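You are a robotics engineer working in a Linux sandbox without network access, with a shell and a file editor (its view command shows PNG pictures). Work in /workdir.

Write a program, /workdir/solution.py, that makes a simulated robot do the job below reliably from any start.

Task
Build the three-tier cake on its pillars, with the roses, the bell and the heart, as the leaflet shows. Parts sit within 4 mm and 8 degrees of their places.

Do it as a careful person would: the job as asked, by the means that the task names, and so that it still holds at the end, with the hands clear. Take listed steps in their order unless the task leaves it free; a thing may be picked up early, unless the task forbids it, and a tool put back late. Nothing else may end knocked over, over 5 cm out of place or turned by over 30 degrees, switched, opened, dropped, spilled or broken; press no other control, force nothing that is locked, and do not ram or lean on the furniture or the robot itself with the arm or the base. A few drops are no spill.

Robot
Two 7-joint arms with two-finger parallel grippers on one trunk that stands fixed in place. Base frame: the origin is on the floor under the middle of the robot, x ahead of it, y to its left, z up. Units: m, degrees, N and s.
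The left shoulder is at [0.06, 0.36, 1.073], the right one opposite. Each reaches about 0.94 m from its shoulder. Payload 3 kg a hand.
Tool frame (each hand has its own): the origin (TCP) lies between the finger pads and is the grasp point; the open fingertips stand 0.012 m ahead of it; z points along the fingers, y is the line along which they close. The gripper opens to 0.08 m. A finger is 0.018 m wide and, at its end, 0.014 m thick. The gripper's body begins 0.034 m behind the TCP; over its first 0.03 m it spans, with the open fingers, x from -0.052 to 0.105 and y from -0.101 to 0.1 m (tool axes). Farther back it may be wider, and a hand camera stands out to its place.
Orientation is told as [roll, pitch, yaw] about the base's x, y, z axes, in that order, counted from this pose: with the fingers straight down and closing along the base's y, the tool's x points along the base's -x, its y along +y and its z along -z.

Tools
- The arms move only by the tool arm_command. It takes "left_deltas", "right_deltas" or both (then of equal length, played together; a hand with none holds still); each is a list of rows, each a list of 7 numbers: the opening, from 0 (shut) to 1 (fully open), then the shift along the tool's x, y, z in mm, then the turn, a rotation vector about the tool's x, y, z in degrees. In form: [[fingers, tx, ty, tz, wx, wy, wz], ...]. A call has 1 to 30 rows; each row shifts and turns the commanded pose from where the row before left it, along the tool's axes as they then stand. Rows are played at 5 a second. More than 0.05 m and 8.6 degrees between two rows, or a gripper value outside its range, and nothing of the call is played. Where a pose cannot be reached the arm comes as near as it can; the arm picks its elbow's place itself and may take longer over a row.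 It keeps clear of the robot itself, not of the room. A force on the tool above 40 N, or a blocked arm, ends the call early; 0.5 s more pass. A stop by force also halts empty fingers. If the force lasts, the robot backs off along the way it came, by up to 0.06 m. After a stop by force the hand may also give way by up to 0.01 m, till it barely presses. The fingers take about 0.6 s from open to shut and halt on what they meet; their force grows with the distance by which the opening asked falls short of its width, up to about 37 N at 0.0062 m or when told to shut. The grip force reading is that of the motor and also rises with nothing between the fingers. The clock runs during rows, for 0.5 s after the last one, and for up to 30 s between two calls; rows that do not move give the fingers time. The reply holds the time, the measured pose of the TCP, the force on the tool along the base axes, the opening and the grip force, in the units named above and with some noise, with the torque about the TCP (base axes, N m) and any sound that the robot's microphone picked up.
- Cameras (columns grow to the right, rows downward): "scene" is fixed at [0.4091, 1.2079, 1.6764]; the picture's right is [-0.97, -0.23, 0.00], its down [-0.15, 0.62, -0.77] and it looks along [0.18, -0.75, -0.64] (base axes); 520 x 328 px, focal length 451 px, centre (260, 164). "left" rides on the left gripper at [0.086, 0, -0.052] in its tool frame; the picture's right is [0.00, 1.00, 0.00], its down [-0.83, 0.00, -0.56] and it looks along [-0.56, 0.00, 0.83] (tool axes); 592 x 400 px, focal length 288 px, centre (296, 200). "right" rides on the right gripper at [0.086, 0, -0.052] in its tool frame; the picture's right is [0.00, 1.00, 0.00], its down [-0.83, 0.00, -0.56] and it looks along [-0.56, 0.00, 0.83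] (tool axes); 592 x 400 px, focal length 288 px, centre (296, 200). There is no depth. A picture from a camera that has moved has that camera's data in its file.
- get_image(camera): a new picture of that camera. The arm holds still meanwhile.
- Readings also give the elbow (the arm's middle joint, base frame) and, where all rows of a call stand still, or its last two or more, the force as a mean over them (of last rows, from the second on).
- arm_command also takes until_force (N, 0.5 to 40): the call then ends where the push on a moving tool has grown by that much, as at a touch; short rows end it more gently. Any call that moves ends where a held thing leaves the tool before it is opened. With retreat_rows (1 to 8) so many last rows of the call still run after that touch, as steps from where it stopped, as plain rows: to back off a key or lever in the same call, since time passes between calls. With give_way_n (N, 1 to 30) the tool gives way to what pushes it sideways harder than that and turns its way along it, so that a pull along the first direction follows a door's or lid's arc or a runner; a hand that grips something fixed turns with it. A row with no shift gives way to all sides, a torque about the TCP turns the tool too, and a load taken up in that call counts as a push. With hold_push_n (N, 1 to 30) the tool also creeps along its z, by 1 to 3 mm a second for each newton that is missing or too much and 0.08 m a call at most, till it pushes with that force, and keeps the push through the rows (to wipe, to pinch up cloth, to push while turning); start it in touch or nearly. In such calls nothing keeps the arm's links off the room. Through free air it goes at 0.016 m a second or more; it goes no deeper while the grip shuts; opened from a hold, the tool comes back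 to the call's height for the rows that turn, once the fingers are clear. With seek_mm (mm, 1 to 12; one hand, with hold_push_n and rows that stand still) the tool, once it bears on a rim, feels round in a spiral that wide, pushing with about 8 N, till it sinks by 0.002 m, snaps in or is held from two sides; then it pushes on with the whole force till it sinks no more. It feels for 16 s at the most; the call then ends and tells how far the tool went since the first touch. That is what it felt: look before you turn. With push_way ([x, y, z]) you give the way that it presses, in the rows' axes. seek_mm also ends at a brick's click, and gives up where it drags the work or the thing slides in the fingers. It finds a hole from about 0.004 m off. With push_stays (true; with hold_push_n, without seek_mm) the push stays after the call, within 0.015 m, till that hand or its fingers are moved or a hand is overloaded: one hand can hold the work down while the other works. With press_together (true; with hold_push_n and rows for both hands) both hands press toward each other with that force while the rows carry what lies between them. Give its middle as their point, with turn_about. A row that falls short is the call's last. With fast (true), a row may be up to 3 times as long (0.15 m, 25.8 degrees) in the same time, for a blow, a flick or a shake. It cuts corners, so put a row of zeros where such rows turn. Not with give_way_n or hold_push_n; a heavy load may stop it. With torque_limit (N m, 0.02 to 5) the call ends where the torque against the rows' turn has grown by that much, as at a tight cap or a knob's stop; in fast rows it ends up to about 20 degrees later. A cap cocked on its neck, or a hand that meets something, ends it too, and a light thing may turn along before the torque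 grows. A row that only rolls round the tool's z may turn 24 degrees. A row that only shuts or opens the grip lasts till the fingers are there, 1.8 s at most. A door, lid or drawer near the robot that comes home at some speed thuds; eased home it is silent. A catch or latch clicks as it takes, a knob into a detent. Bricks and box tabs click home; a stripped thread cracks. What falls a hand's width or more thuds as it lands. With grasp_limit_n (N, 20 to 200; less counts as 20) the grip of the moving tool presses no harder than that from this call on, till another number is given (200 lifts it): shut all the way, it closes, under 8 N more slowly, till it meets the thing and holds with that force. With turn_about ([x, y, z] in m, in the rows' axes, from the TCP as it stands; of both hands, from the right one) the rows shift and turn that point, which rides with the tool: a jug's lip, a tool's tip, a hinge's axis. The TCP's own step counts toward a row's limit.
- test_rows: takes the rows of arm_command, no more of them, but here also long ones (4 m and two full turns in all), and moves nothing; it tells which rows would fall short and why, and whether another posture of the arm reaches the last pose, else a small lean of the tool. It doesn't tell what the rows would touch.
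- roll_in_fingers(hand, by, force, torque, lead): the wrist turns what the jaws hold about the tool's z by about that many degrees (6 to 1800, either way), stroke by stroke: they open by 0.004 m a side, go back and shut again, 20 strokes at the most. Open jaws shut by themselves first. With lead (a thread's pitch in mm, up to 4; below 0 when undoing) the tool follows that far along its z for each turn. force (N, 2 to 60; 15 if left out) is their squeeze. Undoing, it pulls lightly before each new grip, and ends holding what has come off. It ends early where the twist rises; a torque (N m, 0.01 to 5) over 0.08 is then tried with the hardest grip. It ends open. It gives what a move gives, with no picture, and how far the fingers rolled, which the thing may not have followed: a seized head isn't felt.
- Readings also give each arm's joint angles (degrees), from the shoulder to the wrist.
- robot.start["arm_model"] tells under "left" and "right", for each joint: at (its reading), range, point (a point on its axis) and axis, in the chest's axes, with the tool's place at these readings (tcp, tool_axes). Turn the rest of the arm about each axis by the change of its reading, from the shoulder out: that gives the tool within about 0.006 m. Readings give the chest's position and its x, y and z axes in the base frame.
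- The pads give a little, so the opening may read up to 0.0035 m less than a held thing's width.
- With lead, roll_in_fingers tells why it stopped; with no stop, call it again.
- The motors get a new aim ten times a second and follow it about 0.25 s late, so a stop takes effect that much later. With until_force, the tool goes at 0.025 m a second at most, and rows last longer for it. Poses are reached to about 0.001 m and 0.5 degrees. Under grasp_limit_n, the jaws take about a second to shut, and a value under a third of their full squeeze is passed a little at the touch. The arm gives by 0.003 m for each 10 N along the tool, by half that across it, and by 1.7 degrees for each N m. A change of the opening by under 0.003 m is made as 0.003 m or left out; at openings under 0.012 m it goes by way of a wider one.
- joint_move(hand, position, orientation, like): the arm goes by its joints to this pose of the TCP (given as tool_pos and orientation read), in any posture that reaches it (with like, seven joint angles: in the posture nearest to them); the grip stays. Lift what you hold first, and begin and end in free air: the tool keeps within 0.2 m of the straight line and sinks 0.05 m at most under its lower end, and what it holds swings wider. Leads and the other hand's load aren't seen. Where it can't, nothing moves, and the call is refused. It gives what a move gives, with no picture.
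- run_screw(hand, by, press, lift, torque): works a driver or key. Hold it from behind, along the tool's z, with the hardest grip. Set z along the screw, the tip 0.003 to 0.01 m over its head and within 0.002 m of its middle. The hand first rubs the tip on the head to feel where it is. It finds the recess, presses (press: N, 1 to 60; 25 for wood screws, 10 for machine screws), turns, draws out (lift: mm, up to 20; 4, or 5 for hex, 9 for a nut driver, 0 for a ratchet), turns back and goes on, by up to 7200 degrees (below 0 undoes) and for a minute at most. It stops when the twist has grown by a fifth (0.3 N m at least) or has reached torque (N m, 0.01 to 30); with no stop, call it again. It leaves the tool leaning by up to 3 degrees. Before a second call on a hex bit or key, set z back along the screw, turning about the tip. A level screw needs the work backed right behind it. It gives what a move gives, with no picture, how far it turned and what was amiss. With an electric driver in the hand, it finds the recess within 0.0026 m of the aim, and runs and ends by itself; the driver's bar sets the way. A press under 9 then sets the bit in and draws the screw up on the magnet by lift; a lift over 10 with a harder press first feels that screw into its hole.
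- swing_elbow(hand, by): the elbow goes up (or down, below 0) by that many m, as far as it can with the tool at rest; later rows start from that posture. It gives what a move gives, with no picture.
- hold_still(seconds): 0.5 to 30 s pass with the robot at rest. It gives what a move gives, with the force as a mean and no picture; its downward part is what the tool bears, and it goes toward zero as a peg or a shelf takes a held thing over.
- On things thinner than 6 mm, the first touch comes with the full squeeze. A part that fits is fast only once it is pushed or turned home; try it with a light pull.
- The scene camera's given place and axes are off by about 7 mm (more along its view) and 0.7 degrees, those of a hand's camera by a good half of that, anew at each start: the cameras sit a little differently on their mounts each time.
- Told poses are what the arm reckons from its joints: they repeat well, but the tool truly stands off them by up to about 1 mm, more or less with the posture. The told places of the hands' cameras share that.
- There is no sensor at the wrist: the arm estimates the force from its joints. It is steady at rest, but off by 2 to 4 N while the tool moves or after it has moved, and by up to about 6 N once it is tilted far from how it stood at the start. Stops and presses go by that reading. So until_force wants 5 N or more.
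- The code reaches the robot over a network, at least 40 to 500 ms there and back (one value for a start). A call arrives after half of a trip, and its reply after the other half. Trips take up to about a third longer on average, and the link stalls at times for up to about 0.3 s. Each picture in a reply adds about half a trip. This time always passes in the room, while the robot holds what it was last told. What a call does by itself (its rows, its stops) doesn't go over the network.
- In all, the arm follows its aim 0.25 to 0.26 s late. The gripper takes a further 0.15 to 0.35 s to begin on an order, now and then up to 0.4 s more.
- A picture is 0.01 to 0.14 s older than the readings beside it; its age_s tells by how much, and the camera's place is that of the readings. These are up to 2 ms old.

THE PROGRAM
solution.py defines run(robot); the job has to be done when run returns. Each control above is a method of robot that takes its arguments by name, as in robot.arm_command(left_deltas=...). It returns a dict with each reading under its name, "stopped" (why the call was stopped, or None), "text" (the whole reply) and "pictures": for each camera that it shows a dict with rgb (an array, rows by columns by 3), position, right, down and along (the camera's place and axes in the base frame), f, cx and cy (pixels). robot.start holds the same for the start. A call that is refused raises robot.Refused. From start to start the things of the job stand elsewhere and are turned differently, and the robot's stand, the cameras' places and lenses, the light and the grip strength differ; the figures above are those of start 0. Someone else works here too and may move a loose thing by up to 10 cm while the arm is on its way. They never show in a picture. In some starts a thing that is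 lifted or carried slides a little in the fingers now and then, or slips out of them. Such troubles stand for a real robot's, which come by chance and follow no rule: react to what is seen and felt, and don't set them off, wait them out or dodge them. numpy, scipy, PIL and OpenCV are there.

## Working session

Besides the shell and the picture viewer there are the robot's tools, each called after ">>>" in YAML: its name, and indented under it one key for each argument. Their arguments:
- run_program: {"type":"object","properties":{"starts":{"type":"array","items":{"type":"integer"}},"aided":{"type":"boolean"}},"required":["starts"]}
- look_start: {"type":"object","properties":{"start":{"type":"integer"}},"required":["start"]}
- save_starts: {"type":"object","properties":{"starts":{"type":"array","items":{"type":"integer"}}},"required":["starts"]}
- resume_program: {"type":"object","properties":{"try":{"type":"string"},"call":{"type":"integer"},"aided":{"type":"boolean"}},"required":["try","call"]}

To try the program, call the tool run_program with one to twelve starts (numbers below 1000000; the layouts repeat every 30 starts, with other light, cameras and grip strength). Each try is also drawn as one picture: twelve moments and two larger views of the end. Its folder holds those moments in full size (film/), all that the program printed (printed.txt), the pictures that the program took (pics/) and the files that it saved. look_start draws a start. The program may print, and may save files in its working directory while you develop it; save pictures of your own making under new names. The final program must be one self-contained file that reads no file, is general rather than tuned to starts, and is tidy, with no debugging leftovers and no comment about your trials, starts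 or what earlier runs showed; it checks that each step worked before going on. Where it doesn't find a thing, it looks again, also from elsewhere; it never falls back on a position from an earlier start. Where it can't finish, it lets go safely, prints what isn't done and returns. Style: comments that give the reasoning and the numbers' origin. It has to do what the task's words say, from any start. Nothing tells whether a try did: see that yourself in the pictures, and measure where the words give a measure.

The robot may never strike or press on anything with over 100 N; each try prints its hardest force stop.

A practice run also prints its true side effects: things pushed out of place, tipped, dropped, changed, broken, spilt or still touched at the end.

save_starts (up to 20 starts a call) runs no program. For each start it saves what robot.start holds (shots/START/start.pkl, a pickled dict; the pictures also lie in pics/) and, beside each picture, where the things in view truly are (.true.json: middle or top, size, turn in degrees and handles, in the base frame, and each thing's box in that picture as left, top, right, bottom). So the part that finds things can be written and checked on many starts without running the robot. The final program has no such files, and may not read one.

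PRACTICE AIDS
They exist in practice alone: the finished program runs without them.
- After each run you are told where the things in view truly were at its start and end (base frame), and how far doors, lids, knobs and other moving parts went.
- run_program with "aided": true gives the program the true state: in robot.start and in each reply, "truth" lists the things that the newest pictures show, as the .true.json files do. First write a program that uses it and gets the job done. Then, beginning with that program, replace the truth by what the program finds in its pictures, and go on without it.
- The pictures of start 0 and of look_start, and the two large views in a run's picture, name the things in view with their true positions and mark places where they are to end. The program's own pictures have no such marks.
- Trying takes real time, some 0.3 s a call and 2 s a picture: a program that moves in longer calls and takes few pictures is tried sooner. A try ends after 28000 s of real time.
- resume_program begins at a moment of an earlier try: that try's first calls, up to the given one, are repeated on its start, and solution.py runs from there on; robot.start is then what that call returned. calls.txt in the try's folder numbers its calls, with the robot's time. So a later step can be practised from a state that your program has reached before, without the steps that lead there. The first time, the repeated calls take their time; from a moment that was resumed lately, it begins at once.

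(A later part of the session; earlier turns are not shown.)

View /workdir/v/a.png

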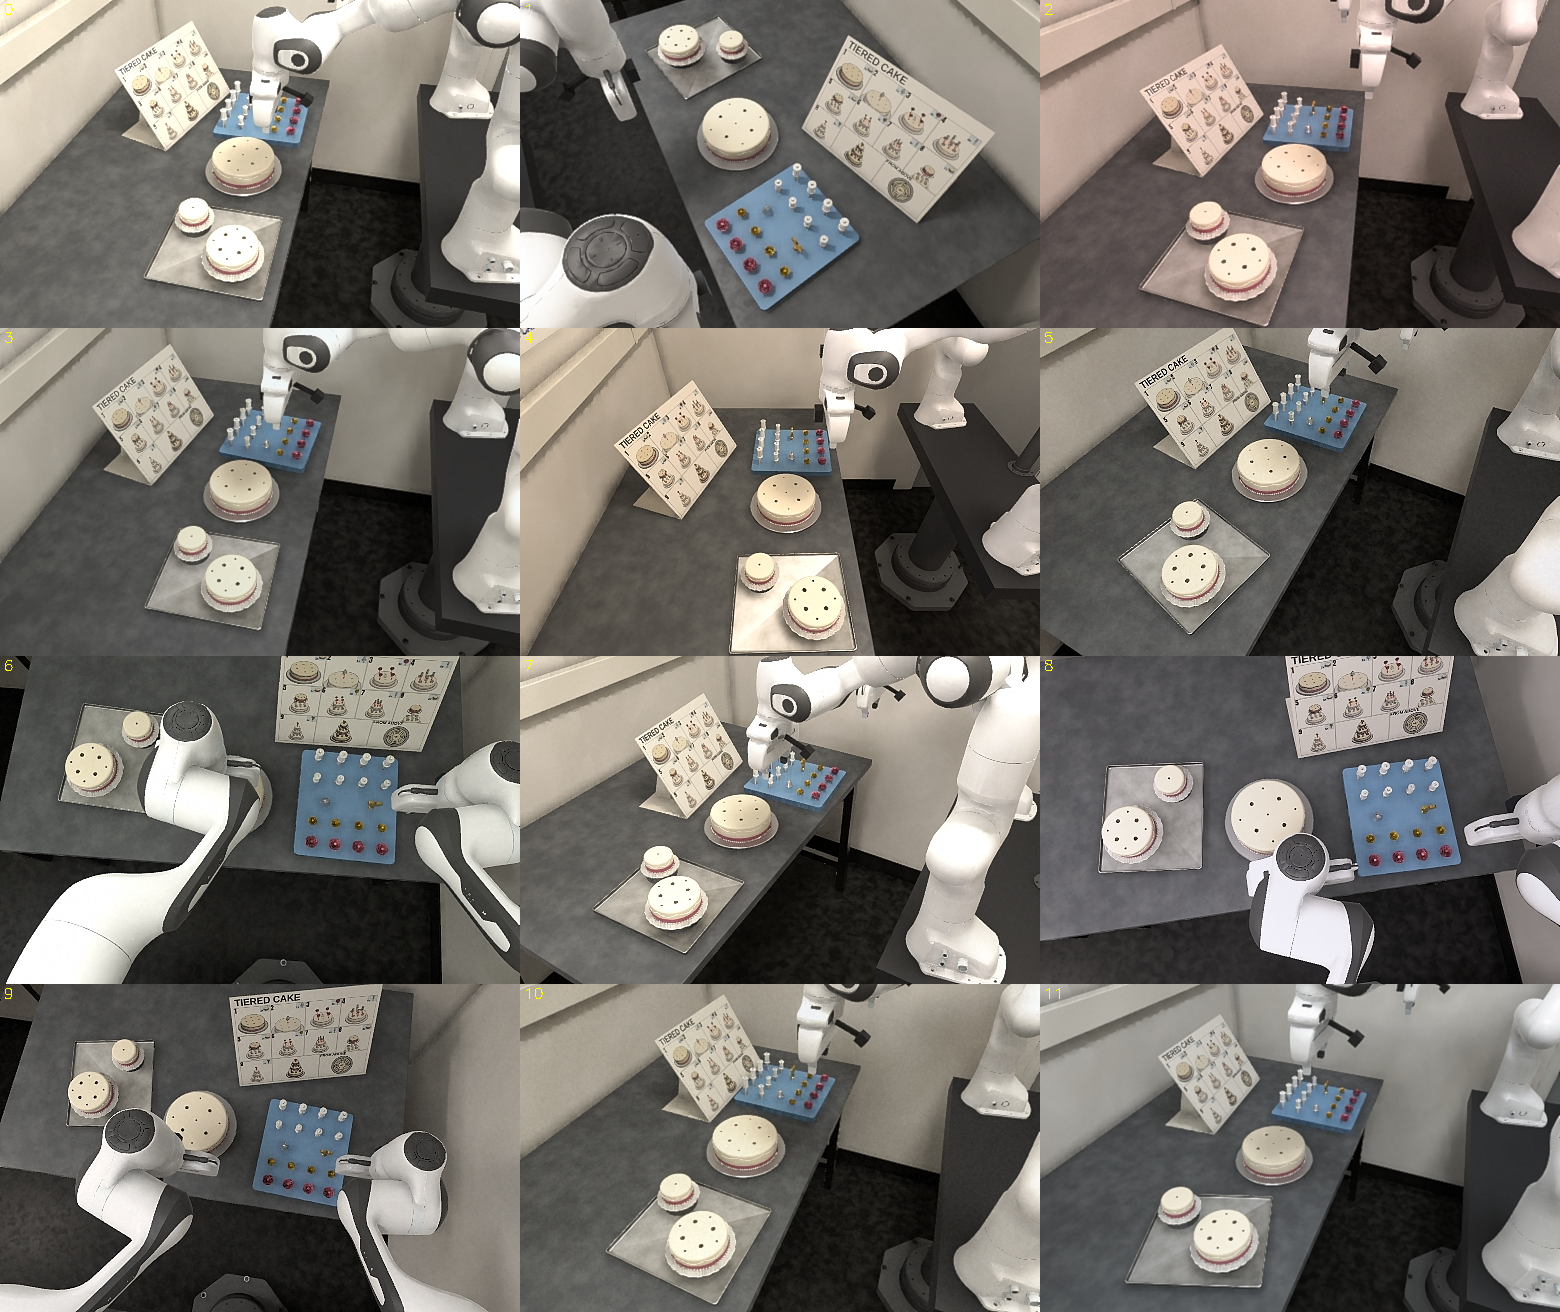

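View /workdir/v/b.png

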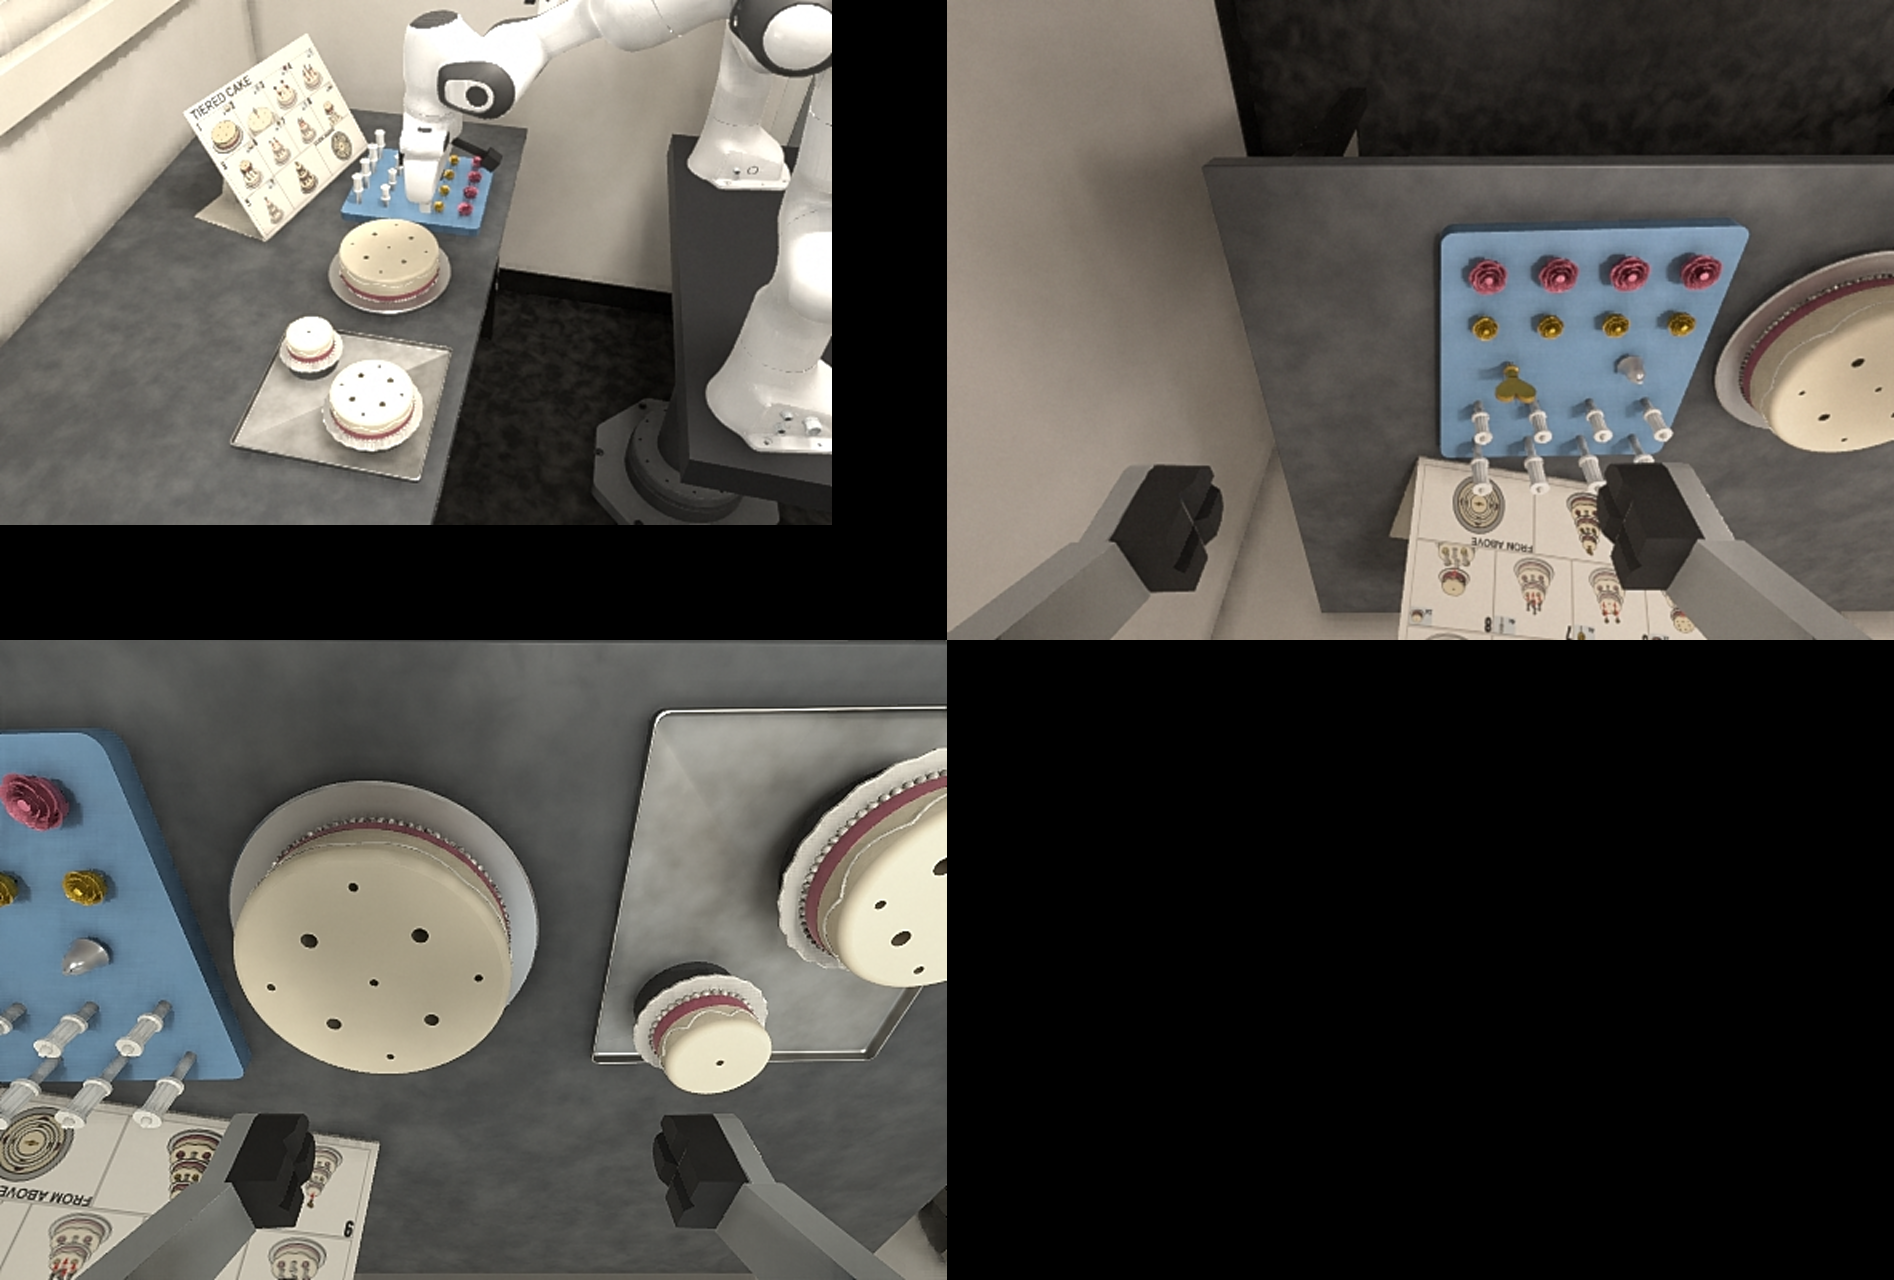

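```bash
cd /workdir; python3 -c "
import json,pickle,collections
for i in range(30):
    T={}
    for c in ['scene','left','right']:
        for t in json.load(open(f'shots/{i}/pics/000_{c}.true.json'))['things']:
            T[(t['name'],tuple(t['centre']))]=t
    s=pickle.load(open(f'shots/{i}/start.pkl','rb'))
    def g(n): 
        L=[t for k,t in T.items() if k[0]==n]
        return L
    out=''
    for n in ['bottom cake tier','middle cake tier','top cake tier']:
        out+=' | '+' '.join(f\"{t['centre']} {t['yaw']:.0f} {t['size'][0]}\" for t in g(n))
    r=g('large sugar rose')
    print(i,out,'| rose',r[0]['centre'],r[0]['yaw'],r[0]['size'], len(T))
    print('    ',s['left_tool_pos'],s['left_orientation'],s['right_tool_pos'],s['right_orientation'],s['chest position'], [p['f'] for p in s['pictures'].values()], [p['rgb'].shape for p in s['pictures'].values()])
print(collections.Counter(k[0] for k in T))
"
```

```text
0  | [0.716, 0.183, 0.773] -87 0.24 | [0.647, 0.536, 0.794] -89 0.156 | [0.783, 0.438, 0.792] -89 0.106 | rose [0.603, -0.013, 0.766] -89.0 [0.031, 0.031, 0.043] 16
     [0.6154, 0.2536, 1.006] [0.0, 0.1, 0.0] [0.4878, -0.2616, 1.0858] [0.0, 0.0, 0.0] [0.0002, -0.0, 1.0729] [450.6, 288.3, 288.3] [(328, 520, 3), (400, 592, 3), (400, 592, 3)]
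1  | [0.738, 0.193, 0.773] -99 0.24 | [0.708, 0.578, 0.794] -79 0.156 | [0.859, 0.504, 0.792] -79 0.106 | rose [0.588, -0.058, 0.766] -81.0 [0.031, 0.031, 0.043] 16
     [0.4966, 0.2123, 1.0289] [0.1, 0.0, -0.2] [0.4677, -0.2851, 1.0938] [0.0, 0.0, 0.0] [0.0, -0.0001, 1.073] [387.4, 288.3, 288.3] [(328, 520, 3), (400, 592, 3), (400, 592, 3)]
2  | [0.712, 0.213, 0.773] -95 0.24 | [0.757, 0.578, 0.794] -96 0.156 | [0.881, 0.464, 0.792] -96 0.106 | rose [0.595, 0.002, 0.766] -89.0 [0.031, 0.031, 0.043] 16
     [0.5201, 0.1964, 1.0546] [0.0, 0.0, -0.1] [0.6212, -0.2529, 1.1027] [0.0, 0.0, 0.0] [0.0001, -0.0002, 1.073] [345.8, 288.3, 288.3] [(328, 520, 3), (400, 592, 3), (400, 592, 3)]
3  | [0.759, 0.196, 0.773] -88 0.24 | [0.686, 0.544, 0.794] -88 0.156 | [0.824, 0.448, 0.792] -88 0.106 | rose [0.62, 0.009, 0.766] -94.0 [0.031, 0.031, 0.043] 16
     [0.6417, 0.1856, 1.0613] [0.0, 0.0, 0.0] [0.5404, -0.2437, 1.0408] [0.0, 0.0, 0.1] [-0.0002, 0.0, 1.073] [450.6, 288.3, 288.3] [(328, 520, 3), (400, 592, 3), (400, 592, 3)]
4  | [0.729, 0.196, 0.773] -84 0.24 | [0.661, 0.566, 0.794] -88 0.156 | [0.8, 0.471, 0.792] -88 0.106 | rose [0.592, -0.001, 0.766] -91.0 [0.031, 0.031, 0.043] 16
     [0.6043, 0.1723, 1.0212] [0.0, 0.0, -0.1] [0.5569, -0.2302, 1.0288] [0.1, 0.1, -0.1] [-0.0001, 0.0, 1.0731] [313.1, 288.3, 288.3] [(328, 520, 3), (400, 592, 3), (400, 592, 3)]
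5  | [0.746, 0.196, 0.773] -96 0.24 | [0.724, 0.6, 0.794] -103 0.156 | [0.833, 0.472, 0.792] -103 0.106 | rose [0.614, -0.038, 0.766] -87.0 [0.031, 0.031, 0.043] 16
     [0.5719, 0.1532, 1.1089] [0.1, 0.0, -0.1] [0.5027, -0.3155, 1.0129] [0.0, 0.0, 0.0] [-0.0, -0.0003, 1.073] [353.3, 288.3, 288.3] [(328, 520, 3), (400, 592, 3), (400, 592, 3)]
6  | [0.717, 0.214, 0.773] -99 0.24 | [0.755, 0.588, 0.794] -94 0.156 | [0.883, 0.479, 0.792] -94 0.106 | rose [0.598, -0.015, 0.766] -92.0 [0.031, 0.031, 0.043] 16
     [0.6585, 0.2274, 1.0481] [0.0, 0.0, 0.0] [0.6346, -0.2348, 1.0384] [0.0, 0.0, 0.0] [0.0002, 0.0001, 1.0729] [419.2, 288.3, 288.3] [(328, 520, 3), (400, 592, 3), (400, 592, 3)]
7  | [0.727, 0.2, 0.773] -99 0.24 | [0.659, 0.594, 0.794] -88 0.156 | [0.798, 0.5, 0.792] -88 0.106 | rose [0.579, -0.039, 0.766] -86.0 [0.031, 0.031, 0.043] 16
     [0.572, 0.2451, 1.0302] [0.0, 0.0, 0.0] [0.4998, -0.2741, 1.0185] [0.0, 0.0, 0.0] [0.0, -0.0001, 1.0727] [450.6, 288.3, 288.3] [(328, 520, 3), (400, 592, 3), (400, 592, 3)]
8  | [0.746, 0.221, 0.773] -87 0.24 | [0.755, 0.576, 0.794] -96 0.156 | [0.878, 0.462, 0.792] -96 0.106 | rose [0.593, -0.033, 0.766] -91.0 [0.031, 0.031, 0.043] 16
     [0.5374, 0.1684, 1.0145] [0.1, 0.1, -0.1] [0.559, -0.2322, 1.0922] [0.0, 0.0, 0.0] [-0.0, 0.0, 1.0731] [442.5, 288.3, 288.3] [(328, 520, 3), (400, 592, 3), (400, 592, 3)]
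9  | [0.746, 0.209, 0.773] -89 0.24 | [0.787, 0.554, 0.794] -80 0.156 | [0.937, 0.479, 0.792] -80 0.106 | rose [0.602, -0.035, 0.766] -93.0 [0.031, 0.031, 0.043] 16
     [0.562, 0.1673, 1.1038] [0.0, 0.0, -0.1] [0.6218, -0.2852, 1.0118] [0.0, 0.0, 0.0] [0.0, 0.0001, 1.073] [366.6, 288.3, 288.3] [(328, 520, 3), (400, 592, 3), (400, 592, 3)]
10  | [0.734, 0.204, 0.773] -77 0.24 | [0.672, 0.56, 0.794] -93 0.156 | [0.802, 0.453, 0.792] -93 0.106 | rose [0.62, -0.045, 0.766] -90.0 [0.031, 0.031, 0.043] 16
     [0.54, 0.1638, 1.0698] [0.0, 0.0, 0.0] [0.492, -0.2674, 1.074] [0.0, 0.0, 0.0] [0.0001, -0.0, 1.073] [356.8, 288.3, 288.3] [(328, 520, 3), (400, 592, 3), (400, 592, 3)]
11  | [0.736, 0.226, 0.773] -85 0.24 | [0.701, 0.575, 0.794] -70 0.156 | [0.862, 0.526, 0.792] -70 0.106 | rose [0.585, -0.036, 0.766] -89.0 [0.031, 0.031, 0.043] 16
     [0.6059, 0.2505, 1.1079] [0.0, 0.0, 0.0] [0.4562, -0.2712, 1.104] [0.0, 0.0, 0.0] [0.0001, -0.0001, 1.0731] [353.3, 288.3, 288.3] [(328, 520, 3), (400, 592, 3), (400, 592, 3)]
12  | [0.726, 0.225, 0.773] -86 0.24 | [0.646, 0.594, 0.794] -87 0.156 | [0.786, 0.502, 0.792] -87 0.106 | rose [0.606, 0.021, 0.766] -89.0 [0.031, 0.031, 0.043] 16
     [0.6072, 0.2502, 1.1048] [0.0, 0.0, 0.0] [0.5214, -0.242, 1.0223] [0.0, 0.0, 0.0] [-0.0001, 0.0001, 1.073] [450.6, 288.3, 288.3] [(328, 520, 3), (400, 592, 3), (400, 592, 3)]
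13  | [0.719, 0.188, 0.773] -96 0.24 | [0.728, 0.597, 0.794] -87 0.156 | [0.868, 0.503, 0.792] -87 0.106 | rose [0.608, -0.011, 0.766] -88.0 [0.031, 0.031, 0.043] 16
     [0.538, 0.2388, 1.0864] [0.0, 0.0, 0.1] [0.4527, -0.2707, 1.0338] [0.0, 0.0, 0.0] [0.0, 0.0, 1.073] [390.3, 288.3, 288.3] [(328, 520, 3), (400, 592, 3), (400, 592, 3)]
14  | [0.748, 0.233, 0.773] -92 0.24 | [0.712, 0.589, 0.794] -83 0.156 | [0.859, 0.508, 0.792] -83 0.106 | rose [0.615, 0.029, 0.766] -91.0 [0.031, 0.031, 0.043] 16
     [0.5778, 0.269, 1.0717] [0.0, 0.1, 0.1] [0.6545, -0.2088, 1.0261] [0.0, 0.0, 0.0] [-0.0001, -0.0, 1.073] [450.6, 288.3, 288.3] [(328, 520, 3), (400, 592, 3), (400, 592, 3)]
15  | [0.735, 0.214, 0.773] -98 0.24 | [0.724, 0.563, 0.794] -94 0.156 | [0.852, 0.455, 0.792] -94 0.106 | rose [0.603, -0.049, 0.766] -94.0 [0.031, 0.031, 0.043] 16
     [0.5035, 0.2254, 1.0532] [0.0, 0.0, 0.0] [0.5696, -0.3653, 1.0309] [0.0, 0.0, 0.0] [0.0002, 0.0, 1.0729] [450.6, 288.3, 288.3] [(328, 520, 3), (400, 592, 3), (400, 592, 3)]
16  | [0.742, 0.186, 0.773] -83 0.24 | [0.685, 0.586, 0.794] -80 0.156 | [0.836, 0.512, 0.792] -80 0.106 | rose [0.609, -0.046, 0.766] -88.0 [0.031, 0.031, 0.043] 16
     [0.4873, 0.218, 1.0576] [0.0, 0.1, -0.1] [0.528, -0.2975, 1.0887] [0.0, 0.0, 0.0] [-0.0001, -0.0002, 1.0728] [346.3, 288.3, 288.3] [(328, 520, 3), (400, 592, 3), (400, 592, 3)]
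17  | [0.715, 0.208, 0.773] -105 0.24 | [0.712, 0.59, 0.794] -99 0.156 | [0.83, 0.471, 0.792] -99 0.106 | rose [0.583, -0.034, 0.766] -87.0 [0.031, 0.031, 0.043] 16
     [0.5893, 0.2001, 1.0583] [0.0, 0.0, 0.1] [0.5377, -0.2646, 1.068] [0.0, 0.0, 0.0] [0.0, 0.0, 1.0729] [347.0, 288.3, 288.3] [(328, 520, 3), (400, 592, 3), (400, 592, 3)]
18  | [0.73, 0.215, 0.773] -87 0.24 | [0.782, 0.604, 0.794] -107 0.156 | [0.883, 0.469, 0.792] -107 0.106 | rose [0.579, -0.047, 0.766] -85.0 [0.031, 0.031, 0.043] 16
     [0.6513, 0.1759, 1.0869] [0.0, 0.0, 0.0] [0.5824, -0.3252, 1.0682] [0.0, 0.0, 0.1] [-0.0001, -0.0001, 1.0729] [446.7, 288.3, 288.3] [(328, 520, 3), (400, 592, 3), (400, 592, 3)]
19  | [0.745, 0.204, 0.773] -76 0.24 | [0.664, 0.59, 0.794] -80 0.156 | [0.815, 0.515, 0.792] -80 0.106 | rose [0.601, -0.017, 0.766] -92.0 [0.031, 0.031, 0.043] 16
     [0.6492, 0.2497, 1.0765] [0.0, 0.0, 0.0] [0.5529, -0.3063, 1.0509] [0.0, 0.0, -0.1] [-0.0, -0.0002, 1.0729] [320.5, 288.3, 288.3] [(328, 520, 3), (400, 592, 3), (400, 592, 3)]
20  | [0.747, 0.235, 0.773] -92 0.24 | [0.661, 0.569, 0.794] -86 0.156 | [0.802, 0.477, 0.792] -86 0.106 | rose [0.582, -0.005, 0.766] -91.0 [0.031, 0.031, 0.043] 16
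     [0.5376, 0.2627, 1.0744] [0.0, 0.1, 0.1] [0.5159, -0.1761, 1.066] [0.0, 0.0, -0.1] [0.0, -0.0, 1.0732] [302.5, 288.3, 288.3] [(328, 520, 3), (400, 592, 3), (400, 592, 3)]
21  | [0.761, 0.201, 0.773] -87 0.24 | [0.705, 0.556, 0.794] -87 0.156 | [0.846, 0.464, 0.792] -87 0.106 | rose [0.595, -0.026, 0.766] -84.0 [0.031, 0.031, 0.043] 16
     [0.5059, 0.1469, 1.0086] [0.0, -0.1, 0.0] [0.5659, -0.2054, 1.02] [0.0, 0.0, 0.0] [0.0001, -0.0001, 1.0729] [377.1, 288.3, 288.3] [(328, 520, 3), (400, 592, 3), (400, 592, 3)]
22  | [0.746, 0.192, 0.773] -90 0.24 | [0.768, 0.584, 0.794] -81 0.156 | [0.916, 0.506, 0.792] -81 0.106 | rose [0.599, -0.022, 0.766] -87.0 [0.031, 0.031, 0.043] 16
     [0.6169, 0.167, 1.0038] [0.0, 0.0, -0.1] [0.6073, -0.3257, 1.0737] [0.0, 0.0, 0.0] [0.0, 0.0, 1.073] [376.7, 288.3, 288.3] [(328, 520, 3), (400, 592, 3), (400, 592, 3)]
23  | [0.745, 0.206, 0.773] -93 0.24 | [0.702, 0.557, 0.794] -100 0.156 | [0.819, 0.436, 0.792] -100 0.106 | rose [0.592, -0.018, 0.766] -86.0 [0.031, 0.031, 0.043] 16
     [0.6679, 0.199, 1.051] [0.0, -0.1, 0.0] [0.5091, -0.1933, 1.099] [0.1, 0.0, 0.0] [0.0001, -0.0002, 1.0731] [336.0, 288.3, 288.3] [(328, 520, 3), (400, 592, 3), (400, 592, 3)]
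24  | [0.743, 0.218, 0.773] -91 0.24 | [0.672, 0.57, 0.794] -69 0.156 | [0.834, 0.525, 0.792] -69 0.106 | rose [0.578, -0.028, 0.766] -84.0 [0.031, 0.031, 0.043] 16
     [0.6319, 0.2807, 1.0081] [0.0, 0.0, 0.0] [0.5629, -0.2369, 1.0122] [0.0, 0.0, 0.0] [0.0, -0.0001, 1.0731] [386.5, 288.3, 288.3] [(328, 520, 3), (400, 592, 3), (400, 592, 3)]
25  | [0.765, 0.182, 0.773] -88 0.24 | [0.718, 0.537, 0.794] -76 0.156 | [0.874, 0.473, 0.792] -76 0.106 | rose [0.596, -0.003, 0.766] -90.0 [0.031, 0.031, 0.043] 16
     [0.6297, 0.29, 1.0775] [0.0, 0.0, 0.0] [0.6142, -0.223, 1.0942] [0.0, 0.1, -0.1] [-0.0001, 0.0001, 1.073] [361.0, 288.3, 288.3] [(328, 520, 3), (400, 592, 3), (400, 592, 3)]
26  | [0.73, 0.197, 0.773] -93 0.24 | [0.672, 0.537, 0.794] -68 0.156 | [0.835, 0.495, 0.792] -68 0.106 | rose [0.605, -0.038, 0.766] -86.0 [0.031, 0.031, 0.043] 16
     [0.6473, 0.1981, 1.0747] [0.0, 0.0, 0.0] [0.5042, -0.243, 1.0516] [0.0, 0.0, 0.0] [0.0, 0.0, 1.073] [450.6, 288.3, 288.3] [(328, 520, 3), (400, 592, 3), (400, 592, 3)]
27  | [0.757, 0.196, 0.773] -89 0.24 | [0.65, 0.52, 0.794] -87 0.156 | [0.79, 0.427, 0.792] -87 0.106 | rose [0.618, -0.003, 0.766] -91.0 [0.031, 0.031, 0.043] 16
     [0.4999, 0.1707, 1.0697] [0.0, 0.1, 0.1] [0.4869, -0.1718, 1.0997] [0.0, 0.0, 0.0] [0.0, -0.0001, 1.073] [441.7, 288.3, 288.3] [(328, 520, 3), (400, 592, 3), (400, 592, 3)]
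28  | [0.715, 0.194, 0.773] -99 0.24 | [0.742, 0.598, 0.794] -106 0.156 | [0.845, 0.466, 0.792] -106 0.106 | rose [0.587, -0.024, 0.766] -86.0 [0.031, 0.031, 0.043] 16
     [0.56, 0.2617, 1.0949] [0.0, 0.0, 0.0] [0.6035, -0.2853, 1.0149] [0.0, 0.0, 0.0] [0.0, -0.0001, 1.0728] [316.8, 288.3, 288.3] [(328, 520, 3), (400, 592, 3), (400, 592, 3)]
29  | [0.723, 0.192, 0.773] -86 0.24 | [0.69, 0.528, 0.794] -91 0.156 | [0.823, 0.426, 0.792] -91 0.106 | rose [0.576, -0.013, 0.766] -91.0 [0.031, 0.031, 0.043] 16
     [0.5657, 0.162, 1.0271] [0.0, 0.0, 0.0] [0.6371, -0.2714, 1.0829] [0.0, 0.1, 0.0] [-0.0, 0.0001, 1.073] [450.6, 288.3, 288.3] [(328, 520, 3), (400, 592, 3), (400, 592, 3)]
Counter({'large sugar rose': 4, 'small sugar rose': 3, 'short pillar': 3, 'long pillar': 3, 'bottom cake tier': 1, 'middle cake tier': 1, 'top cake tier': 1})
```

```bash
cd /workdir; cat > lib0.py <<'E'
import numpy as np, cv2, pickle, json
from scipy.spatial.transform import Rotation as Rot
R0=np.diag([-1.,1.,-1.])
def ori(r=0,p=0,y=0): return Rot.from_euler('xyz',[r,p,y],degrees=True).as_matrix()@R0
def rpy(R): return Rot.from_matrix(R@R0).as_euler('xyz',degrees=True)
CAM_P=np.array([0.086,0,-0.052])
class Arm:
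    def __init__(s,robot,name):
        s.r=robot; s.n=name; s.take(robot.start); s.open=min(1,robot.start[name+'_width']/0.08)
    def take(s,rep):
        s.rep=rep; s.p=np.array(rep[s.n+'_tool_pos']); s.R=ori(*rep[s.n+'_orientation'])
        s.f=np.array(rep[s.n+'_force']); s.w=rep[s.n+'_width']; s.q=rep[s.n+'_joint angles']
    def rows(s,way,step=0.04,turn=8,opening=None):
        o=s.open if opening is None else opening
        p,R=s.p,s.R; out=[]
        for P,Q in way:
            P=np.array(P,float); Q=R if Q is None else Q
            rv=Rot.from_matrix(R.T@Q).as_rotvec(degrees=True)
            n=int(max(1,np.ceil(np.linalg.norm(P-p)/step),np.ceil(np.linalg.norm(rv)/turn)))
            d=(P-p)/n; dR=Rot.from_rotvec(rv/n,degrees=True).as_matrix()
            for i in range(n):
                out.append([float(o),*map(float,R.T@d*1000),*map(float,rv/n)]); R=R@dR
            p=P
        return out
    def go(s,*way,step=0.04,turn=8,opening=None,**kw):
        rows=s.rows(way,step,turn,opening)
        if opening is not None: s.open=opening
        for i in range(0,len(rows),30):
            rep=s.r.arm_command(**{s.n+'_deltas':rows[i:i+30]},**kw); s.take(rep)
            if rep['stopped']: print('STOP',rep['stopped']); break
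        return rep
    def grip(s,o,n=1,**kw):
        s.open=o
        rep=s.r.arm_command(**{s.n+'_deltas':[[o,0,0,0,0,0,0]]*n},**kw); s.take(rep); return rep
    def test(s,*way):
        rows=s.rows(way,0.3,60)
        return s.r.test_rows(**{s.n+'_deltas':rows})
    def pic(s,name=None,cam=None):
        rep=s.r.get_image(camera=cam or s.n); p=rep['pictures'][cam or s.n]
        if name: pickle.dump({'pic':p,'rep':{k:v for k,v in rep.items() if k!='pictures'}},open(name+'.pkl','wb'))
        return p
    def cam_to(s,c,R,**kw):
        return s.go((np.array(c)-R@CAM_P,R),**kw)
E
cat > main.py <<'E'
def run(robot):
    L=Arm(robot,'left'); R=Arm(robot,'right')
    print(robot.start.get('truth'))
    rep=L.go(([0.55,0.45,1.1],ori()))
    print(rep['text']); print(rep.keys(), list(rep['pictures']))
    rep=R.cam_to([0.70,-0.08,1.06],ori(0,-20,0)); print(rep['text'])
    p=R.pic('l0')
    rep=R.cam_to([0.76,-0.08,1.03],ori(0,-20,0)); print(rep['text'])
    p=R.pic('l1')
    print(R.test(([1.2,-0.08,1.0],ori())))
    print(R.test(([0.8,-0.08,1.0],ori())))
    rep=R.cam_to([0.5,-0.1,1.0],ori(0,0,0)); print(rep['text'])
    p=R.pic('l2')
    p=R.pic('s',cam='scene')
E
cat lib0.py main.py > solution.py
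```

```text
(no output)
```

>>> run_program:
  starts: [0]
  aided: true

```text
start 0: the program ran to its end; ended at 11 s after 10 calls; force stops 0; side effects: none; picture: runs/003_start0/film.png
truly, at the start (base frame, m): bottom cake tier middle [0.716, 0.183, 0.773], turned -87.0 degrees; middle cake tier middle [0.647, 0.536, 0.794], turned -89.0 degrees; top cake tier middle [0.783, 0.438, 0.792], turned -89.0 degrees; large sugar rose middle [0.603, -0.013, 0.766], turned -89.0 degrees; small sugar rose middle [0.66, -0.011, 0.764], turned -89.0 degrees; short pillar middle [0.776, -0.008, 0.78], turned -89.0 degrees; long pillar middle [0.836, -0.007, 0.789], turned -89.0 degrees; large sugar rose middle [0.604, -0.075, 0.766], turned -89.0 degrees; small sugar rose middle [0.661, -0.073, 0.764], turned -89.0 degrees; short pillar middle [0.777, -0.07, 0.78], turned -89.0 degrees; long pillar middle [0.837, -0.069, 0.789], turned -89.0 degrees; large sugar rose middle [0.605, -0.137, 0.766], turned -89.0 degrees; small sugar rose middle [0.662, -0.135, 0.764], turned -89.0 degrees; short pillar middle [0.778, -0.132, 0.78], turned -89.0 degrees; long pillar middle [0.838, -0.131, 0.789], turned -89.0 degrees; large sugar rose middle [0.607, -0.199, 0.766], turned -89.0 degrees
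truly, at the end (base frame, m): bottom cake tier middle [0.716, 0.183, 0.773], turned -87.0 degrees; middle cake tier middle [0.647, 0.536, 0.794], turned -89.0 degrees; top cake tier middle [0.783, 0.438, 0.792], turned -89.0 degrees; large sugar rose middle [0.603, -0.013, 0.766], turned -89.0 degrees; small sugar rose middle [0.66, -0.011, 0.764], turned -89.0 degrees; short pillar middle [0.776, -0.008, 0.78], turned -89.0 degrees; long pillar middle [0.836, -0.007, 0.789], turned -89.0 degrees; large sugar rose middle [0.604, -0.075, 0.766], turned -89.0 degrees; small sugar rose middle [0.661, -0.073, 0.764], turned -89.0 degrees; short pillar middle [0.777, -0.07, 0.78], turned -89.0 degrees; long pillar middle [0.837, -0.069, 0.789], turned -89.0 degrees; large sugar rose middle [0.605, -0.137, 0.766], turned -89.0 degrees; small sugar rose middle [0.662, -0.135, 0.764], turned -89.0 degrees; short pillar middle [0.778, -0.132, 0.78], turned -89.0 degrees; long pillar middle [0.838, -0.131, 0.789], turned -89.0 degrees; large sugar rose middle [0.607, -0.199, 0.766], turned -89.0 degrees
 [0.66, -0.011, 0.764], 'size': [0.023, 0.023, 0.04], 'yaw': -89.0, 'tilt': 0, 'foot_top_z': [0.744, 0.784]}, {'name': 'short pillar', 'centre': [0.776, -0.008, 0.78], 'size': [0.017, 0.017, 0.072], 'yaw': -89.0, 'tilt': 0, 'foot_top_z': [0.744, 0.816]}, {'name': 'long pillar', 'centre': [0.836, -0.007, 0.789], 'size': [0.02, 0.02, 0.091], 'yaw': -89.0, 'tilt': 0, 'foot_top_z': [0.744, 0.835]}, {'name': 'large sugar rose', 'centre': [0.604, -0.075, 0.766], 'size': [0.031, 0.031, 0.043], 'yaw': -89.0, 'tilt': 2, 'foot_top_z': [0.743, 0.788]}, {'name': 'small sugar rose', 'centre': [0.661, -0.073, 0.764], 'size': [0.023, 0.023, 0.04], 'yaw': -89.0, 'tilt': 0, 'foot_top_z': [0.744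, 0.784]}, {'name': 'short pillar', 'centre': [0.777, -0.07, 0.78], 'size': [0.017, 0.017, 0.072], 'yaw': -89.0, 'tilt': 0, 'foot_top_z': [0.744, 0.816]}, {'name': 'long pillar', 'centre': [0.837, -0.069, 0.789], 'size': [0.02, 0.02, 0.091], 'yaw': -89.0, 'tilt': 0, 'foot_top_z': [0.744, 0.835]}, {'name': 'large sugar rose', 'centre': [0.605, -0.137, 0.766], 'size': [0.031, 0.031, 0.043], 'yaw': -89.0, 'tilt': 2, 'foot_top_z': [0.743, 0.788]}, {'name': 'small sugar rose', 'centre': [0.662, -0.135, 0.764], 'size': [0.023, 0.023, 0.04], 'yaw': -89.0, 'tilt': 0, 'foot_top_z': [0.744, 0.784]}, {'name': 'short pillar', 'centre': [0.778, -0.132, 0.78], 'size': [0.017, 0.017, 0.072], 'yaw': -89.0, 'tilt': 0, 'foot_top_z': [0.744, 0.816]}, {'name': 'long pillar', 'centre': [0.838, -0.131, 0.789], 'size': [0.02, 0.02, 0.091], 'yaw': -89.0, 'tilt': 0, 'foot_top_z': [0.744, 0.835]}, {'name': 'large sugar rose', 'centre': [0.607, -0.199, 0.766], 'size': [0.031, 0.031, 0.043], 'yaw': -89.0, 'tilt': 2, 'foot_top_z': [0.743, 0.788]}], 'pictures': {}}
clock: 9.7
left_tool_pos: [0.5501, 0.4499, 1.1008]
left_orientation: [0.0, 0.1, 0.0]
left_force: [-1.0, 0.1, -0.5]
left_wrist_torque: [0.07, -0.06, 0.16]
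left_width: 0.0799
left_grasp_force: 0.0
left_joint angles: [-4.0, -9.7, -6.0, 125.1, -1.2, 64.6, -9.5]
left_elbow: [0.087, 0.3711, 1.3979]
right_tool_pos: [0.5853, -0.1018, 0.9481]
right_orientation: [0.1, -0.2, 0.2]
right_force: [-0.7, 3.6, 0.9]
right_wrist_torque: [-0.3, 0.05, -0.14]
right_width: 0.0799
right_grasp_force: 0.0
right_joint angles: [12.0, 15.3, 14.7, 118.4, -5.2, 46.7, 29.6]
right_elbow: [0.2121, -0.3058, 1.3568]
right joints allow a turn about the tool's z of: [90.0, -270.0]
chest position: [0.0002, -0.0, 1.0729]
chest axes: [[1.0, -0.0001, 0.0], [0.0001, 1.0, 0.0], [0.0, 0.0, 1.0]]
```

```bash
cd /workdir; ls -R runs/003_start0; cut -c1-400 runs/003_start0/printed.txt | head -120; cat runs/003_start0/calls.txt | cut -c1-200
```

```text
runs/003_start0:
calls.txt
film
film.png
l0.pkl
l1.pkl
l2.pkl
pics
printed.txt
s.pkl
solution.py

runs/003_start0/film:
00_0s.png
01_0s.png
02_6s.png
03_6s.png
04_6s.png
05_6s.png
06_10s.png
07_10s.png
08_10s.png
09_10s.png
10_11s.png
11_11s.png

runs/003_start0/pics:
000_left.json
000_left.png
000_right.json
000_right.png
000_scene.json
000_scene.png
003_right.json
003_right.png
006_right.json
006_right.png
010_right.json
010_right.png
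011_scene.json
011_scene.png
[{'name': 'bottom cake tier', 'centre': [0.716, 0.183, 0.773], 'size': [0.24, 0.24, 0.067], 'yaw': -87.0, 'tilt': 0, 'foot_top_z': [0.74, 0.807]}, {'name': 'middle cake tier', 'centre': [0.647, 0.536, 0.794], 'size': [0.156, 0.156, 0.053], 'yaw': -89.0, 'tilt': 0, 'foot_top_z': [0.768, 0.821]}, {'name': 'top cake tier', 'centre': [0.783, 0.438, 0.792], 'size': [0.106, 0.106, 0.049], 'yaw': -89.0, 
clock: 1.9
left_tool_pos: [0.5497, 0.4505, 1.1002]
left_orientation: [-0.1, 0.0, 0.0]
left_force: [0.9, -0.2, 0.4]
left_wrist_torque: [0.04, 0.02, -0.13]
left_width: 0.0799
left_grasp_force: 0.1
left_joint angles: [-4.1, -9.8, -6.1, 125.3, -1.0, 64.5, -9.7]
left_elbow: [0.0858, 0.3709, 1.398]
right_tool_pos: [0.4881, -0.2615, 1.0855]
right_orientation: [0.0, 0.1, 0.0]
right_force: [-0.9, 1.2, 0.2]
right_wrist_torque: [0.04, 0.19, 0.02]
right_width: 0.0799
right_grasp_force: 0.1
right_joint angles: [5.6, -19.5, 6.9, 137.0, 2.6, 62.4, 10.9]
right_elbow: [0.031, -0.353, 1.3979]
left joints allow a turn about the tool's z of: [200.0, -130.0]
chest position: [0.0004, -0.0001, 1.0729]
chest axes: [[1.0, 0.0001, -0.0002], [-0.0001, 1.0, 0.0001], [0.0002, -0.0001, 1.0]]
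dict_keys(['stopped', 'text', 'clock', 'left_tool_pos', 'left_orientation', 'left_force', 'left_wrist_torque', 'left_width', 'left_grasp_force', 'left_joint angles', 'left_elbow', 'right_tool_pos', 'right_orientation', 'right_force', 'right_wrist_torque', 'right_width', 'right_grasp_force', 'right_joint angles', 'right_elbow', "left joints allow a turn about the tool's z of", 'chest position', 'ch
clock: 4.6
left_tool_pos: [0.5501, 0.45, 1.1009]
left_orientation: [0.1, 0.0, 0.0]
left_force: [-0.6, -1.1, -0.2]
left_wrist_torque: [0.08, 0.03, -0.03]
left_width: 0.0799
left_grasp_force: 0.1
left_joint angles: [-4.0, -9.7, -6.0, 125.1, -1.2, 64.6, -9.5]
left_elbow: [0.087, 0.3711, 1.3979]
right_tool_pos: [0.7986, -0.0795, 1.0407]
right_orientation: [-0.1, -19.9, -0.2]
right_force: [-2.4, 2.0, 0.1]
right_wrist_torque: [-0.04, 0.04, 0.2]
right_width: 0.0799
right_grasp_force: 0.1
right_joint angles: [15.6, 37.0, 9.0, 75.3, -16.7, 50.5, 30.7]
right_elbow: [0.302, -0.2789, 1.276]
right joints allow a turn about the tool's z of: [100.0, -250.0]
chest position: [-0.0, -0.0001, 1.0729]
chest axes: [[1.0, 0.0, 0.0002], [0.0, 1.0, 0.0001], [-0.0002, -0.0001, 1.0]]
clock: 6.3
left_tool_pos: [0.5503, 0.45, 1.1009]
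left_orientation: [0.0, 0.1, 0.0]
left_force: [0.4, -0.9, 0.4]
left_wrist_torque: [0.14, 0.05, 0.08]
left_width: 0.0799
left_grasp_force: 0.1
left_joint angles: [-4.0, -9.7, -6.0, 125.1, -1.2, 64.6, -9.5]
left_elbow: [0.087, 0.3711, 1.3979]
right_tool_pos: [0.8591, -0.0796, 1.0106]
right_orientation: [-0.1, -20.0, -0.1]
right_force: [-2.3, 1.3, 1.0]
right_wrist_torque: [-0.11, 0.02, 0.09]
right_width: 0.0799
right_grasp_force: 0.1
right_joint angles: [16.5, 54.4, 8.1, 49.8, -15.9, 58.1, 26.6]
right_elbow: [0.3491, -0.2622, 1.1909]
right joints allow a turn about the tool's z of: [100.0, -240.0]
chest position: [0.0004, -0.0, 1.0729]
chest axes: [[1.0, 0.0, -0.0002], [0.0, 1.0, 0.0], [0.0002, 0.0, 1.0]]
{'stopped': None, 'text': 'right hand would fall short: row 1, 2 (row 1: the arm is stretched; short by 0.157 m and 10.0 degrees; no clear posture reaches the last pose from here)', 'right hand would fall short': 'row 1, 2 (row 1: the arm is stretched; short by 0.157 m and 10.0 degrees; no clear posture reaches the last pose from here)', 'truth': [{'name': 'bottom cake tier', 'centre': [0.716, 0.1
{'stopped': None, 'text': 'every row is in reach', 'every row is in reach': '', 'truth': [{'name': 'bottom cake tier', 'centre': [0.716, 0.183, 0.773], 'size': [0.24, 0.24, 0.067], 'yaw': -87.0, 'tilt': 0, 'foot_top_z': [0.74, 0.807]}, {'name': 'middle cake tier', 'centre': [0.647, 0.536, 0.794], 'size': [0.156, 0.156, 0.053], 'yaw': -89.0, 'tilt': 0, 'foot_top_z': [0.768, 0.821]}, {'name': 'top c
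clock: 9.7
left_tool_pos: [0.5501, 0.4499, 1.1008]
left_orientation: [0.0, 0.1, 0.0]
left_force: [-1.0, 0.1, -0.5]
left_wrist_torque: [0.07, -0.06, 0.16]
left_width: 0.0799
left_grasp_force: 0.0
left_joint angles: [-4.0, -9.7, -6.0, 125.1, -1.2, 64.6, -9.5]
left_elbow: [0.087, 0.3711, 1.3979]
right_tool_pos: [0.5853, -0.1018, 0.9481]
right_orientation: [0.1, -0.2, 0.2]
right_force: [-0.7, 3.6, 0.9]
right_wrist_torque: [-0.3, 0.05, -0.14]
right_width: 0.0799
right_grasp_force: 0.0
right_joint angles: [12.0, 15.3, 14.7, 118.4, -5.2, 46.7, 29.6]
right_elbow: [0.2121, -0.3058, 1.3568]
right joints allow a turn about the tool's z of: [90.0, -270.0]
chest position: [0.0002, -0.0, 1.0729]
chest axes: [[1.0, -0.0001, 0.0], [0.0001, 1.0, 0.0], [0.0, 0.0, 1.0]]
1 1.9 s arm_command
2 4.6 s arm_command
3 4.9 s get_image
4 6.3 s arm_command
5 6.5 s get_image
6 6.9 s test_rows
7 7.2 s test_rows
8 9.7 s arm_command
9 9.9 s get_image
10 10.3 s get_image
```

View /workdir/runs/003_start0/film.png

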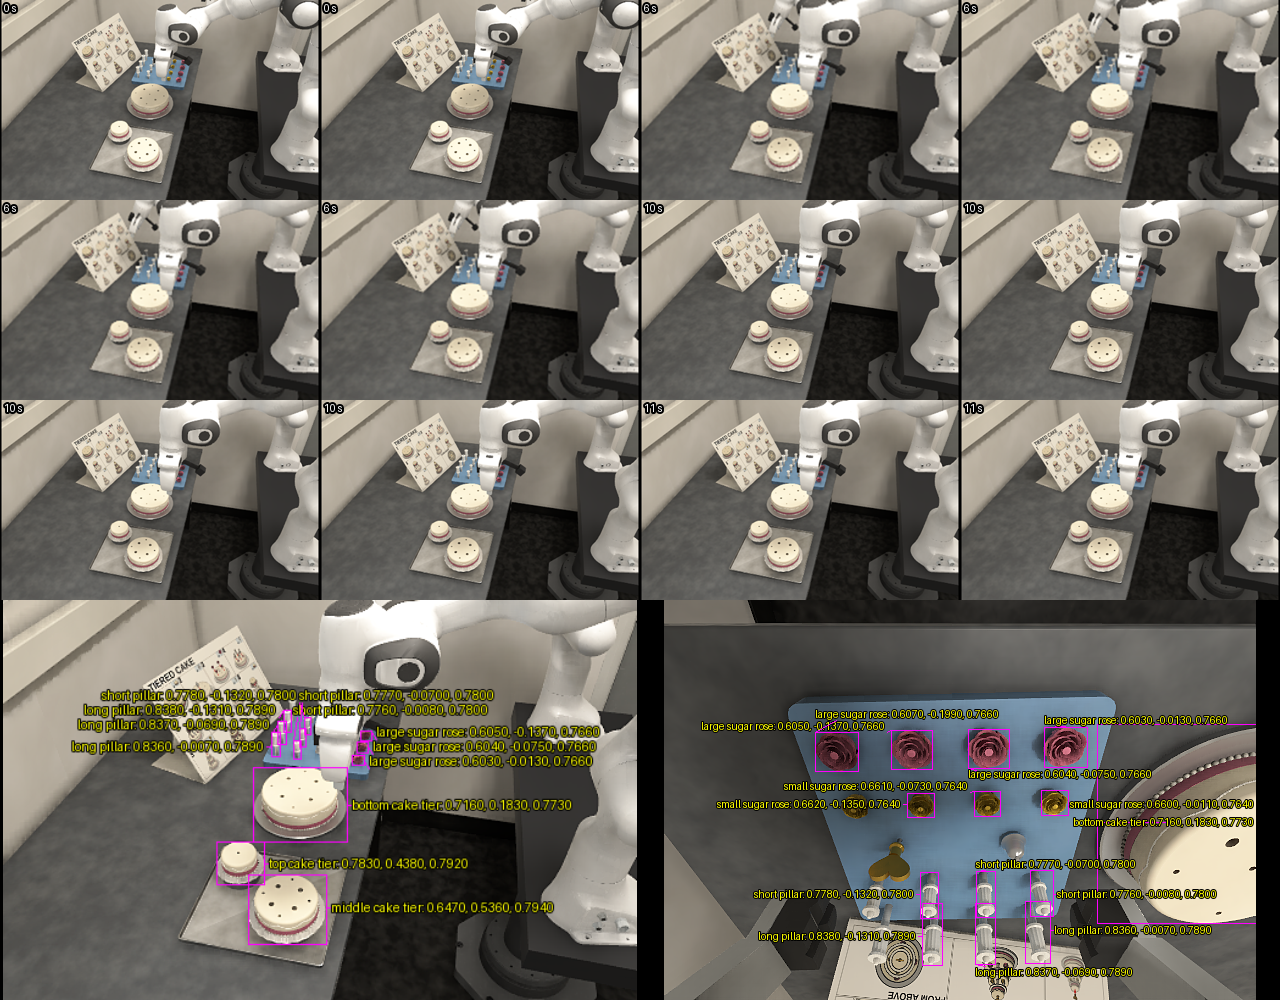

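```bash
cd /workdir; python3 -c "
import cv2
for n in ['003','006']:
    i=cv2.imread(f'runs/003_start0/pics/{n}_right.png')[::-1,::-1]
    cv2.imwrite(f'v/{n}.png',cv2.resize(i,None,fx=3,fy=3,interpolation=cv2.INTER_CUBIC))
"
```

```text
(no output)
```

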